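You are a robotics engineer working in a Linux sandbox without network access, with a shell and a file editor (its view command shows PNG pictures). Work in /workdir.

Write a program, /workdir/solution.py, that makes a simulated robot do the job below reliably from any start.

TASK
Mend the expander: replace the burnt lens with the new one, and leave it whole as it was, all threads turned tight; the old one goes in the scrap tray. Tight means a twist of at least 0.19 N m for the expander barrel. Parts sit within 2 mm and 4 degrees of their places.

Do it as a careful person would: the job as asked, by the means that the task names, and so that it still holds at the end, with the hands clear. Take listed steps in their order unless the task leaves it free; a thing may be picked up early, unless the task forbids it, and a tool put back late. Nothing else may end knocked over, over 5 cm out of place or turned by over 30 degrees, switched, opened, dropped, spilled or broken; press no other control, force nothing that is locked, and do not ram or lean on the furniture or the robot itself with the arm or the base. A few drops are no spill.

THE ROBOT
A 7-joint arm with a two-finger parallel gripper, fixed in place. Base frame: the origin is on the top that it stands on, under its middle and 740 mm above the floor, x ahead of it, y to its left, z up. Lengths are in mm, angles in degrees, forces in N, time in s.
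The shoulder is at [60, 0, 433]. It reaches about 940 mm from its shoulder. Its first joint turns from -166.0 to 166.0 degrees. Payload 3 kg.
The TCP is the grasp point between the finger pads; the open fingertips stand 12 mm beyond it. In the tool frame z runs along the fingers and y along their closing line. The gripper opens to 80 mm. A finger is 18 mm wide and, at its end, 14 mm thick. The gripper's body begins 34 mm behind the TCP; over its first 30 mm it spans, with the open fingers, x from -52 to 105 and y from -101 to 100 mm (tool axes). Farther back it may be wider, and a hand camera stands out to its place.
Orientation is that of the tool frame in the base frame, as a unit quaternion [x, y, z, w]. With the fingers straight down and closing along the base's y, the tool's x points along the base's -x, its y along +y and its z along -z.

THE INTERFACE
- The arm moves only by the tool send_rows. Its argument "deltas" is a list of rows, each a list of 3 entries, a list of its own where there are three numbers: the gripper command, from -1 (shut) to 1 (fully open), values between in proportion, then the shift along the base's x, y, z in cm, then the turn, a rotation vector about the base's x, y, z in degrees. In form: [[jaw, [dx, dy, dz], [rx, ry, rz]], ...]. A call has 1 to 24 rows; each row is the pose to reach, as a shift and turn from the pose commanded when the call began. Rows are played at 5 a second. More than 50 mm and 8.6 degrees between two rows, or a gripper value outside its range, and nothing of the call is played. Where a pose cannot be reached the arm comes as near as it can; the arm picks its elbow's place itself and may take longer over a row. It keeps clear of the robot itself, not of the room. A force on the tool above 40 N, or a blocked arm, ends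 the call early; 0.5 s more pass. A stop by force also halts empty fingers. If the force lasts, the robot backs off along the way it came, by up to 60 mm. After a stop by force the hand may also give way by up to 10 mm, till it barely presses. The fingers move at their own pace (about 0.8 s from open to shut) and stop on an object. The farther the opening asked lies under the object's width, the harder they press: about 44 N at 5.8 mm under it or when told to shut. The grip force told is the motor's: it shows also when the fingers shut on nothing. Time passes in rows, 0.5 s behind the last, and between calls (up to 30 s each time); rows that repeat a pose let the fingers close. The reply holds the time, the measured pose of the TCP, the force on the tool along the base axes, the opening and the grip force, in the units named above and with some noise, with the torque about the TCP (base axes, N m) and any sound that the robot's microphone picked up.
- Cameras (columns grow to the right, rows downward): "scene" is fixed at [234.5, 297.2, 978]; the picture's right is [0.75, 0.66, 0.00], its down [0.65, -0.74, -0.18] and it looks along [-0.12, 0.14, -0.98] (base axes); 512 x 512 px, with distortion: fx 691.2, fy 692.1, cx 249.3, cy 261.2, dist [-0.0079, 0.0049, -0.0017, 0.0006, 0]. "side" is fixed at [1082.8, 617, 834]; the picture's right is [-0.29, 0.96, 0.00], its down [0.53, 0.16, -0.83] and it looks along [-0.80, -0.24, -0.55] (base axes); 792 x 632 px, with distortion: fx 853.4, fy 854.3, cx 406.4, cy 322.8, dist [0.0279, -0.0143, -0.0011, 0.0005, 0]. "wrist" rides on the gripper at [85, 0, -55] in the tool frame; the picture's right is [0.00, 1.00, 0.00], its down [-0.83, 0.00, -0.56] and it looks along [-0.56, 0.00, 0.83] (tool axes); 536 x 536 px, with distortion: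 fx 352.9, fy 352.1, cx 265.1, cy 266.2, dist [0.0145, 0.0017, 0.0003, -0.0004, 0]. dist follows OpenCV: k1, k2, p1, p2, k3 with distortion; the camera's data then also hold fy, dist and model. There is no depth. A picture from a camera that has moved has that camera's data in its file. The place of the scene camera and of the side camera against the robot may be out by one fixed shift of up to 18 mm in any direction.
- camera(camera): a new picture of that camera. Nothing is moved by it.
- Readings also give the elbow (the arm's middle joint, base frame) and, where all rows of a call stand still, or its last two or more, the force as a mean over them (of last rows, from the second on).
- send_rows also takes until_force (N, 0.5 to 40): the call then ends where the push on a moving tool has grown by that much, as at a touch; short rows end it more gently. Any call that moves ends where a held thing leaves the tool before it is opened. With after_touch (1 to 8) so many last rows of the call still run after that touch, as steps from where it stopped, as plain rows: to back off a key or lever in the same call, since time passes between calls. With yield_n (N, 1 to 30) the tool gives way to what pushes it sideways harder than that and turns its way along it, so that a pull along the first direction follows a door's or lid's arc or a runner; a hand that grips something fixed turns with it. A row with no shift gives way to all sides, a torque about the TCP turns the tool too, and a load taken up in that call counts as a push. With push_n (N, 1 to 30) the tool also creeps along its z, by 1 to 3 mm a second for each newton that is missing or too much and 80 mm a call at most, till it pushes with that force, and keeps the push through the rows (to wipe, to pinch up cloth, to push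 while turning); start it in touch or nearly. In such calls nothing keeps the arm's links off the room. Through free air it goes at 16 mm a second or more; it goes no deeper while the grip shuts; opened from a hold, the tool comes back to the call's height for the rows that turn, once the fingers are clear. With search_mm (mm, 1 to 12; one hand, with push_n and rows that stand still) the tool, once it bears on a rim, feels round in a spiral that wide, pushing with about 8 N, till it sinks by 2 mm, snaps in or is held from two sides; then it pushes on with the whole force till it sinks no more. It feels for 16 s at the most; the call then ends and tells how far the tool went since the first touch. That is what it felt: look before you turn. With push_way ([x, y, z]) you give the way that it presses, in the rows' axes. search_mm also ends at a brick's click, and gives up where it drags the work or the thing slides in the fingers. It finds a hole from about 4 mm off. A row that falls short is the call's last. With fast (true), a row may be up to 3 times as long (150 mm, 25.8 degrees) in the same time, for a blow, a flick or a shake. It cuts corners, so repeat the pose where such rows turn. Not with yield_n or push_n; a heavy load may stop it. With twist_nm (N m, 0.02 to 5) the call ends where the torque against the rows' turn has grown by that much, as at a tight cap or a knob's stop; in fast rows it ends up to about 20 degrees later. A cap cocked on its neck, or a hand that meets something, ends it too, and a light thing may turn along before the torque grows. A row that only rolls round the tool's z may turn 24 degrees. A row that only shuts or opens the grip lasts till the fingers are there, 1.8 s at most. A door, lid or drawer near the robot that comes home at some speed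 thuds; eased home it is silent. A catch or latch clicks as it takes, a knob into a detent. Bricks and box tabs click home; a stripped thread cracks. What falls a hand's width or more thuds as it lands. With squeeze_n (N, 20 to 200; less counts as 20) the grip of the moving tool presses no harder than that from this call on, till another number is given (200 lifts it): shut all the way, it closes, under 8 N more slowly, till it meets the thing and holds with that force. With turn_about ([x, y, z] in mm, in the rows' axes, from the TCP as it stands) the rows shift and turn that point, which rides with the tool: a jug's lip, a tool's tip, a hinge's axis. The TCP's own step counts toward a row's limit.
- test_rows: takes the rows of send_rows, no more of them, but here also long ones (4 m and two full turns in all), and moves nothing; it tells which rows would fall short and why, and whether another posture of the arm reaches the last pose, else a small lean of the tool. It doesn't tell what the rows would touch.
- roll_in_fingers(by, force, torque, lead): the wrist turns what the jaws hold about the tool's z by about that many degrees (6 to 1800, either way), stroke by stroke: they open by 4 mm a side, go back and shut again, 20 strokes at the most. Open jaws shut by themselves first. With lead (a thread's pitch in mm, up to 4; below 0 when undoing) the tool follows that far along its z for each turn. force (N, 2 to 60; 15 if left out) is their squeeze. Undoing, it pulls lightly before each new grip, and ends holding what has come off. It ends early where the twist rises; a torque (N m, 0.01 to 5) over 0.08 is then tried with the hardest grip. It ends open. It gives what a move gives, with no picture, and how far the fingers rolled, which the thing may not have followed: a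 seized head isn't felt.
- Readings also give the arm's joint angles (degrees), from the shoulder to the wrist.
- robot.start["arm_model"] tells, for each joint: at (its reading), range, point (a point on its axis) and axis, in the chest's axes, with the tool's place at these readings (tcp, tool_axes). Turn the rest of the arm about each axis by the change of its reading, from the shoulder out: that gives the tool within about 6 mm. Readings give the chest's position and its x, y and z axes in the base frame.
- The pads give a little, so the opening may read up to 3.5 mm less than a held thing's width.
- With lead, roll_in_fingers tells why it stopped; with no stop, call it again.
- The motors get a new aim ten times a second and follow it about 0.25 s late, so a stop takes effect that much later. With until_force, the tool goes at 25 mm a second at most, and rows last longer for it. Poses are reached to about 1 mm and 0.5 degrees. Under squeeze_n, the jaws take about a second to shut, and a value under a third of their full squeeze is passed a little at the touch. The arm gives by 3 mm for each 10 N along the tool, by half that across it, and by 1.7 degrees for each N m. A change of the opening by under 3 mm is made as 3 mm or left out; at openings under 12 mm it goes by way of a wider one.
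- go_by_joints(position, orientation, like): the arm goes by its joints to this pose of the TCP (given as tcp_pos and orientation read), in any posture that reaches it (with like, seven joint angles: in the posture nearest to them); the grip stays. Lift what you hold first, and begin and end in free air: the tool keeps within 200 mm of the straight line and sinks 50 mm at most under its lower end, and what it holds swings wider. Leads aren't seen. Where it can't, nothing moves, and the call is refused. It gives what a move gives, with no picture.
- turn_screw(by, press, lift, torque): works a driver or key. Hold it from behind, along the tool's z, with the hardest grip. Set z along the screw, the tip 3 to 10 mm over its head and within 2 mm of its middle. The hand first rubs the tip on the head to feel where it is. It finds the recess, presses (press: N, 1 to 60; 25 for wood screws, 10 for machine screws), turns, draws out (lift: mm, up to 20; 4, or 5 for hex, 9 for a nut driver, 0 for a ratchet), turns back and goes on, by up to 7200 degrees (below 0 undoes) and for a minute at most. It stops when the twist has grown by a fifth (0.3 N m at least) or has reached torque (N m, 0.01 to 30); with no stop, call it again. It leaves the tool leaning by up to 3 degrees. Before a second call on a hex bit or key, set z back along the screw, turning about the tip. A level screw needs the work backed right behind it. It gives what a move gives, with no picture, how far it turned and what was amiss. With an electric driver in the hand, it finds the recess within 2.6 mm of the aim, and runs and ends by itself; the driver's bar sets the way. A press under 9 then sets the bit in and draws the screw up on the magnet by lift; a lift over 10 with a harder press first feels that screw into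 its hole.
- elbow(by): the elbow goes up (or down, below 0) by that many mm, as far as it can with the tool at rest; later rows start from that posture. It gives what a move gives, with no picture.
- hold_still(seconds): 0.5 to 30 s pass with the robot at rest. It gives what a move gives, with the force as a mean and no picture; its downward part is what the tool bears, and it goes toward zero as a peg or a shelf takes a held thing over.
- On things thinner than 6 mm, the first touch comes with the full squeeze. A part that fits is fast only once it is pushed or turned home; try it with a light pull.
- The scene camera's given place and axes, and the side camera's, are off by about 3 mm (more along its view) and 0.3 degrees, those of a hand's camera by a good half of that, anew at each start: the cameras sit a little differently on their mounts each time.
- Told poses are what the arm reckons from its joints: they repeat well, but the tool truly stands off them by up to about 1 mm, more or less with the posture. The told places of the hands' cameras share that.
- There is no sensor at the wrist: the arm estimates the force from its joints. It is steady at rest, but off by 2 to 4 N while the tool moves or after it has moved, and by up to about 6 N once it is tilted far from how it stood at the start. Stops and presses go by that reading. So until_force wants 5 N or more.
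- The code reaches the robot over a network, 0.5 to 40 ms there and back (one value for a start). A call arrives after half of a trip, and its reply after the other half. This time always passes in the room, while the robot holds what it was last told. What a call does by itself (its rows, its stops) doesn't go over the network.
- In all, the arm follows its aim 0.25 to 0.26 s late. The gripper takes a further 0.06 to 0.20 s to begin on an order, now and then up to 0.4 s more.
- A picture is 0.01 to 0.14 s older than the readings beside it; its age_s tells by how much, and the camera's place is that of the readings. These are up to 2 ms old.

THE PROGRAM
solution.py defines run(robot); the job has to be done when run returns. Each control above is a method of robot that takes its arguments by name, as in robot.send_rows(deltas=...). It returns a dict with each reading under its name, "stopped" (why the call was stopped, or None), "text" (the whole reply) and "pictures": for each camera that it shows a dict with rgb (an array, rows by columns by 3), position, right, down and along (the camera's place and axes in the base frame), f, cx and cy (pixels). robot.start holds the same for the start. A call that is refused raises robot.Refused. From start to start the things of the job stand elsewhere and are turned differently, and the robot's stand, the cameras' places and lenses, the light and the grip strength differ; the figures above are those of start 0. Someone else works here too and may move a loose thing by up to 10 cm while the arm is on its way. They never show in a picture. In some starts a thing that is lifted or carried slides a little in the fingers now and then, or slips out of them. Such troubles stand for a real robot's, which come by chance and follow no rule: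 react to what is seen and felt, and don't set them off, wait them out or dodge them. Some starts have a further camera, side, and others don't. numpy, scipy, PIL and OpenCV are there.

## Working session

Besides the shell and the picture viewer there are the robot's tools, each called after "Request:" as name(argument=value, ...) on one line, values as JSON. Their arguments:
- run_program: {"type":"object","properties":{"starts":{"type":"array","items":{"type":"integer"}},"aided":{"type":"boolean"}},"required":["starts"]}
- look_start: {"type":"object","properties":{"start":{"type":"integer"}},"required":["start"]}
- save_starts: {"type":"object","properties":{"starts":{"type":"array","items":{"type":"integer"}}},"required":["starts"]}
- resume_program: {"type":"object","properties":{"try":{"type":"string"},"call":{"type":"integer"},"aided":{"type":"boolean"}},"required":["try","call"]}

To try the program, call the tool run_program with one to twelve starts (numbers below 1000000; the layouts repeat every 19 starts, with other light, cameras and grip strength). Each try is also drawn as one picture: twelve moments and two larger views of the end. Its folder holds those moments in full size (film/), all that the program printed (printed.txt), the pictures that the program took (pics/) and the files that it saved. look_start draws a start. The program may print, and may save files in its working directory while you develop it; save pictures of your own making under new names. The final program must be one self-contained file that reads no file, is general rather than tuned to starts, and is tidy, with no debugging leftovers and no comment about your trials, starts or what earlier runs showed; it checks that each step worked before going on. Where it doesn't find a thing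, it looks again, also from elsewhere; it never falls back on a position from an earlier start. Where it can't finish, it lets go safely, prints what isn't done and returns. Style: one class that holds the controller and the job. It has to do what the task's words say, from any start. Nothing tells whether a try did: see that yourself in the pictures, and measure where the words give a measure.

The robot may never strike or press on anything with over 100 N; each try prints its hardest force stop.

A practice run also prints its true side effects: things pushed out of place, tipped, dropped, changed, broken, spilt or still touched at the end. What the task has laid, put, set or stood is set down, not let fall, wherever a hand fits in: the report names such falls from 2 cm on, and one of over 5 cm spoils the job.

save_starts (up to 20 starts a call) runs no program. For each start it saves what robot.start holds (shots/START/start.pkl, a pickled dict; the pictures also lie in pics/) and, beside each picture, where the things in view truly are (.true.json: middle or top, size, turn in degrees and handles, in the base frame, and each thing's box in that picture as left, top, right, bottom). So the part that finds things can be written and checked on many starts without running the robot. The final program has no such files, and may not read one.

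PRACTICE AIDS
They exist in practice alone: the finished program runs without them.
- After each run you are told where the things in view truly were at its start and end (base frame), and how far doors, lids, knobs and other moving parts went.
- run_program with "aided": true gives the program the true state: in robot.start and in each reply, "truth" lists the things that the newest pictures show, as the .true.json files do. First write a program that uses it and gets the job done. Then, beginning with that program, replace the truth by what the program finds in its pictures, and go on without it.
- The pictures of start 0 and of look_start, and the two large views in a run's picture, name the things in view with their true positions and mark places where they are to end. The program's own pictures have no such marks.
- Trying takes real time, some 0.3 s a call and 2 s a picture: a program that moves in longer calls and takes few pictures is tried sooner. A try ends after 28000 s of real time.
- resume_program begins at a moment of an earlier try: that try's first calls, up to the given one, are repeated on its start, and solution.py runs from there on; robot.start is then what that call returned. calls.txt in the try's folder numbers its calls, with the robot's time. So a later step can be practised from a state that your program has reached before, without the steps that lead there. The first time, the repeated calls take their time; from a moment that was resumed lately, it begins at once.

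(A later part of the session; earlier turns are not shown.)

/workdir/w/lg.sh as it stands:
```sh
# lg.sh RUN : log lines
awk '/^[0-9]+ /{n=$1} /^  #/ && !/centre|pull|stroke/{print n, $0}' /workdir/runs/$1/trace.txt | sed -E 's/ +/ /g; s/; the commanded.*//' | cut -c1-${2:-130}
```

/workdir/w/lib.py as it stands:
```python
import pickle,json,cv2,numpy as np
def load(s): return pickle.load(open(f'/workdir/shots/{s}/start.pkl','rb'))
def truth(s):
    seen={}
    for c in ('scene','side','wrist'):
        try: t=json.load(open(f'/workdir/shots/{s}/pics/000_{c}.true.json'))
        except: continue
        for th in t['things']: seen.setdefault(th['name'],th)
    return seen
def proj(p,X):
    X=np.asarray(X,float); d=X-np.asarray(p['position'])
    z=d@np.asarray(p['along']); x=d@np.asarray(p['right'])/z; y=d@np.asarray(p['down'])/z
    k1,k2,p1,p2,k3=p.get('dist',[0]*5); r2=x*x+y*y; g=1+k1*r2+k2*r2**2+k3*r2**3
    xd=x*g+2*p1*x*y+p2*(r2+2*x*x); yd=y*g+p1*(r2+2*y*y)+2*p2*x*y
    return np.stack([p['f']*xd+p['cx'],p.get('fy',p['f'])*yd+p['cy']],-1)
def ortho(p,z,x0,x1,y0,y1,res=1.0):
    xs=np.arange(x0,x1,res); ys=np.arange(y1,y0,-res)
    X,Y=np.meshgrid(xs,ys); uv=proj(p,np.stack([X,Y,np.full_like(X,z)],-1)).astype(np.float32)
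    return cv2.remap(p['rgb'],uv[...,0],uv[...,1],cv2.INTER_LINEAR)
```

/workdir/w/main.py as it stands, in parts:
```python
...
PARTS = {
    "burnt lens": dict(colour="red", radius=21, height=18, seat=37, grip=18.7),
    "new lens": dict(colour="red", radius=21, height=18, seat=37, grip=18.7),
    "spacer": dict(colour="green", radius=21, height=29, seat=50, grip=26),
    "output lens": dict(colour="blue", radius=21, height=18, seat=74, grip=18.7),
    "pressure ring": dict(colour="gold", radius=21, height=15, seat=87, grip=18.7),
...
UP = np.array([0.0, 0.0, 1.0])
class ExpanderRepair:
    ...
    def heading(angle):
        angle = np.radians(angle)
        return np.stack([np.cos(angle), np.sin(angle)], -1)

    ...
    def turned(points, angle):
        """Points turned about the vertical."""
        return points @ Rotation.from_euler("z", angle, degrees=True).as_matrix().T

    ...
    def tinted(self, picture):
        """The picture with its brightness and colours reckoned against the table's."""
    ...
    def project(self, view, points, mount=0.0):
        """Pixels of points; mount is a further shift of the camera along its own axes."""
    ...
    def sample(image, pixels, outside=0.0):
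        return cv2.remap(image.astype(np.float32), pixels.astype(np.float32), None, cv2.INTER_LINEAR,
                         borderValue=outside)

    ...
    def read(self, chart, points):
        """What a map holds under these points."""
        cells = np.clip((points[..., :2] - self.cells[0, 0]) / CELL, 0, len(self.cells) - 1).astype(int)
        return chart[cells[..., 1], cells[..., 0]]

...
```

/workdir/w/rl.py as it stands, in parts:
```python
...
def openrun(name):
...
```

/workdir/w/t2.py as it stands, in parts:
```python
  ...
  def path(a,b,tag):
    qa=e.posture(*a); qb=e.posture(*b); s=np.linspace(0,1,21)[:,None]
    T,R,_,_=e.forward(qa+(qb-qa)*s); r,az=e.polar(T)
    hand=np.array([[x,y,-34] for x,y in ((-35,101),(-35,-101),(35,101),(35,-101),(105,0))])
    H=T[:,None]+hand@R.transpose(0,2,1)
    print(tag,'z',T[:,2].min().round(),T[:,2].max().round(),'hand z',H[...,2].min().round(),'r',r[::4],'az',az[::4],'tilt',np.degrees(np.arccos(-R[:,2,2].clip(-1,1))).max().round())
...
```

View /workdir/w/a.png

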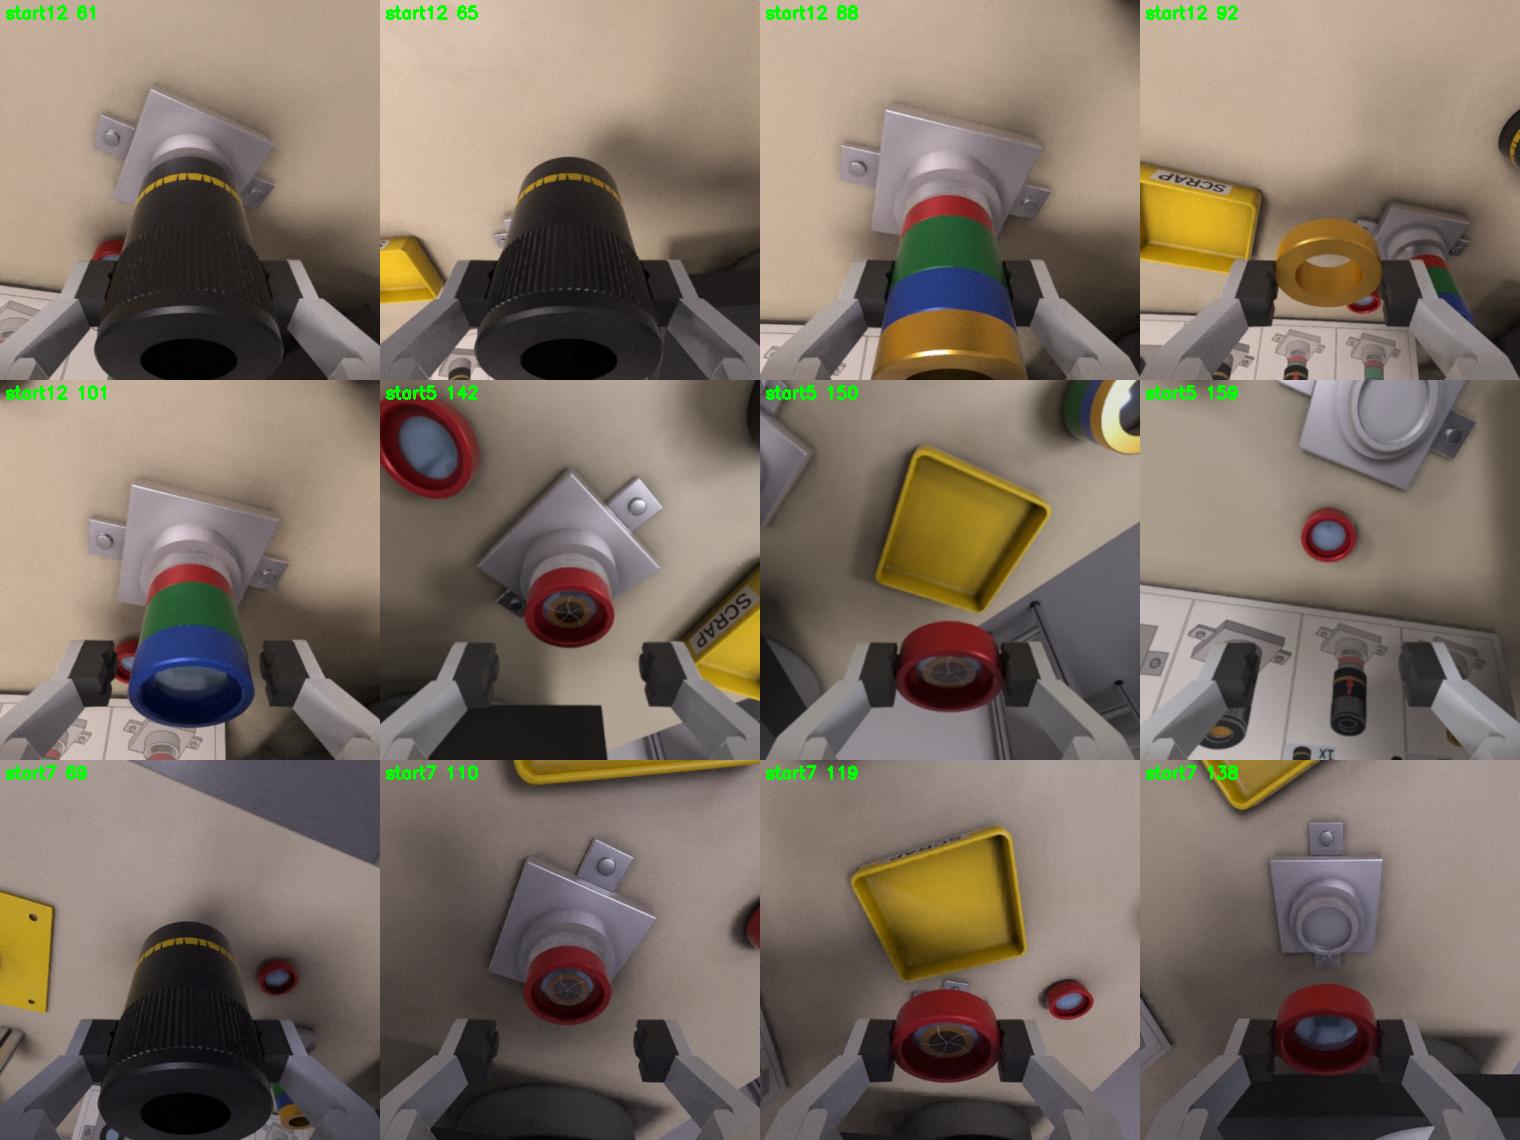

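```bash
cd /workdir; for s in 5 12 1 0 3 7 9 4; do echo -n "$s: "; grep squeeze runs/023_start$s/trace.txt | sed -E 's/.* w([0-9.]+) ([0-9.]+) q.*/\2/' | sort -n | sed -n '1p;$p' | tr '\n' ' '; grep -E "final|stroke.*True|slid|pressed|searched" runs/023_start$s/trace.txt | tr -s ' \n' ' '; echo; done
cat > w/t5.py <<'E'
exec(open('/workdir/w/rl.py').read())
import re
def band(self, view, colour, radius, place, rises):
    facing = np.degrees(np.arctan2(*(view["position"] - place)[1::-1]))
    arc = np.c_[radius * self.heading(facing + np.arange(-35, 36, 5)), np.zeros(15)]
    return self.sample(view[colour], self.project(view, place + arc + UP * rises[:, None, None])).mean(1)
NM={'barrel':'expander barrel','spacer':'spacer tube'}
for name in sorted(glob.glob('/workdir/runs/02[013]_start*')):
    name=os.path.basename(name); e,P=openrun(name); n=0; out=[]
    for l in open(f'/workdir/runs/{name}/trace.txt'):
        if l[0].isdigit(): n=int(l.split()[0])
        m=re.match(r'  # hold (.*?) \[.*reckoned \[(.*)\]',l)
        if m:
            part=m.group(1); hang=np.array(m.group(2).split(),float); e.now=P[n]['last']; v=e.tinted(P[n])
            place=e.tcp+e.turned(hang,e.yaw); rises=np.arange(-30,40,0.25)
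            pr=band(e,v,'yellow' if part=='barrel' else PARTS[part]['colour'],PARTS[part]['radius'],place,rises)
            st=np.convolve(pr,np.r_[np.ones(12),-np.ones(12)]/12,'valid'); k=st.argmax()
            out.append('%s %.1f/%.1f'%(part[:3],rises[k+12]-0.125,st[k]))
    if out: print(name,e.mount,*out,sep=' | ')
E
python3 w/t5.py
```

```text
5: 35.4 36.3  # pressed [ 0.5 0.69 -0.1 ] 
12: 26.6 27.1 
1: 27.4 28.5  # slid [ 0.01 0.26 -1.74] # stroke 1445.87 [-0.07, -0.76, 0.01] True # final -10.07 [-0.24, 0.04, 0.49] True 
0: 43.5 44.7  # pressed [-0.65 1.51 0.1 ] # stroke 1450.57 [-0.39, -0.63, -0.08] True # final -9.82 [-0.41, -0.65, -0.29] True 
3: 23.5 24.7 
7: 37.6 38.5  # slid [ 0.18 0.37 -2.67] 
9: 36.1 37.2 
4: 29.6 30.6  # slid [ 0.2 0.4 -4.62] # stroke 1446.76 [-0.03, 0.25, 0.13] True # final -9.51 [-0.09, 0.06, 0.48] True 
020_start2 | [-0.75 -0.38  0.07] | bar 15.1/0.9 | bar 14.1/0.9 | spa 5.9/0.9 | spa 2.9/0.9 | bur 4.6/0.9 | bur -1.4/0.9 | new 8.4/0.5 | new 5.4/0.9 | new 5.6/0.9 | spa 5.1/0.9 | spa 5.4/0.9 | spa 5.6/0.9 | bar 15.1/0.9 | bar 14.1/0.9 | bar 16.1/0.9
021_start15 | [-0.43 -0.4  -1.07] | bar 13.6/0.8 | bar 14.6/0.9 | spa 5.9/0.9 | spa 6.9/0.9 | bur 5.4/0.9 | bur 5.1/0.9 | new 4.9/0.9 | new 4.9/0.9 | new 5.1/0.9 | spa 4.4/0.9 | spa 4.4/0.9 | spa 5.1/0.9 | bar 14.9/0.8 | bar 15.1/0.8 | bar 15.6/0.8
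021_start5 | [-0.39 -1.69 -1.25] | bar 13.9/0.9 | bar 11.9/0.9 | spa 5.4/0.9 | spa 4.6/0.9
023_start0 | [ 1.31 -0.49 -0.35] | bar 14.1/0.9 | bar 13.1/0.9 | spa 4.6/0.9 | spa 4.9/0.9 | bur 4.6/0.9 | bur 4.6/0.9 | new 4.9/0.9 | new 5.1/0.9 | new 5.1/0.9 | spa 4.6/0.9 | spa 4.4/0.9 | spa 4.9/0.9 | bar 15.4/0.9 | bar 15.9/0.9 | bar 15.9/0.9
023_start1 | [ 1.41  0.65 -5.93] | bar 14.6/0.8 | bar 14.4/0.9 | spa 6.4/0.9 | spa 4.9/0.9 | bur 5.9/0.9 | bur 5.1/0.9 | new 4.9/0.8 | new 5.9/0.9 | new 5.9/0.9 | spa 4.9/0.8 | spa 5.9/0.9 | spa 5.9/0.9 | bar 14.9/0.9 | bar 14.9/0.9 | bar 15.1/0.9
023_start12 | [-0.07  0.02  1.19] | bar 13.1/0.8 | bar 13.1/0.9 | spa 5.1/0.9 | spa -27.1/0.0
023_start3 | [ 0.55 -0.66 -0.46] | bar 13.6/0.8 | bar 14.6/0.9 | spa 6.6/0.9 | spa 5.9/0.9 | bur 6.1/0.9 | bur 5.4/0.9 | bur 5.1/0.9 | new 5.4/0.9 | new 5.6/0.9 | new 5.6/0.9
023_start4 | [ 2.05 -1.43 -1.99] | bar 13.1/0.9 | bar 14.4/0.9 | spa 5.6/0.9 | spa 0.9/0.8 | bur 4.9/0.9 | bur 5.6/0.9 | new 5.1/0.9 | new 5.4/0.9 | new 5.4/0.9 | spa 6.1/0.9 | spa 6.4/0.9 | spa 7.4/0.9 | bar 15.1/0.9 | bar 15.1/0.9 | bar 15.6/0.9
023_start5 | [-0.42 -1.69 -0.04] | bar 14.9/0.9 | bar 12.1/0.9 | spa 6.1/0.9 | spa 5.9/0.9 | bur 5.1/0.9 | bur 4.9/0.9 | new 5.1/0.9 | new 5.9/0.9 | new 6.4/0.9
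023_start7 | [ 1.04 -1.21 -4.14] | bar 15.1/0.8 | bar 15.4/0.8 | spa 5.1/0.9 | spa 6.4/0.7 | bur 4.9/0.9 | bur 4.9/0.9 | new 4.9/0.9 | new 1.9/0.9 | new 5.1/0.9
023_start9 | [-0.96 -2.11 -4.34] | bar 13.1/0.9 | bar 14.1/0.9 | spa 5.9/0.9 | spa 5.6/0.9 | bur 5.6/0.9 | bur 6.1/0.9 | new 5.4/0.9 | new 5.1/0.9 | new 5.1/0.9
```

```bash
cd /workdir; cat > w/t6.py <<'E'
import pickle
for name,end in (('020_start2',-122),('021_start15',50),('023_start0',57),('023_start1',-98),('023_start4',-141)):
    L=pickle.load(open(f'/workdir/runs/{name}/log.pkl','rb')); t=[t for t in L['pics'][-1][1]['truth'] if t['name']=='expander barrel'][0]
    if name=='020_start2': print(t)
    k=[k for k in t if 'turn' in k or 'yaw' in k][0]
    print(name,t[k],end,(t[k]-end+180)%360-180)
E
python3 w/t6.py; grep -l "twist" runs/0{0,1}*/solution.py; for r in 009 010 011; do grep -h -i -E "twist|slip" runs/${r}_start2/printed.txt | cut -c1-220 | tail -12; done
```

```text
{'name': 'expander barrel', 'centre': [280.0, 47.0, 73.0], 'size': [54.0, 54.0, 77.0], 'yaw': -121.0, 'tilt': 0, 'foot_top_z': [34.0, 112.0]}
020_start2 -121.0 -122 1.0
021_start15 51.0 50 1.0
023_start0 57.0 57 0.0
023_start1 -97.0 -98 1.0
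023_start4 -140.0 -141 1.0
runs/010_start2/solution.py
runs/017_start2/solution.py
runs/018_start2/solution.py
runs/019_start2/solution.py
```

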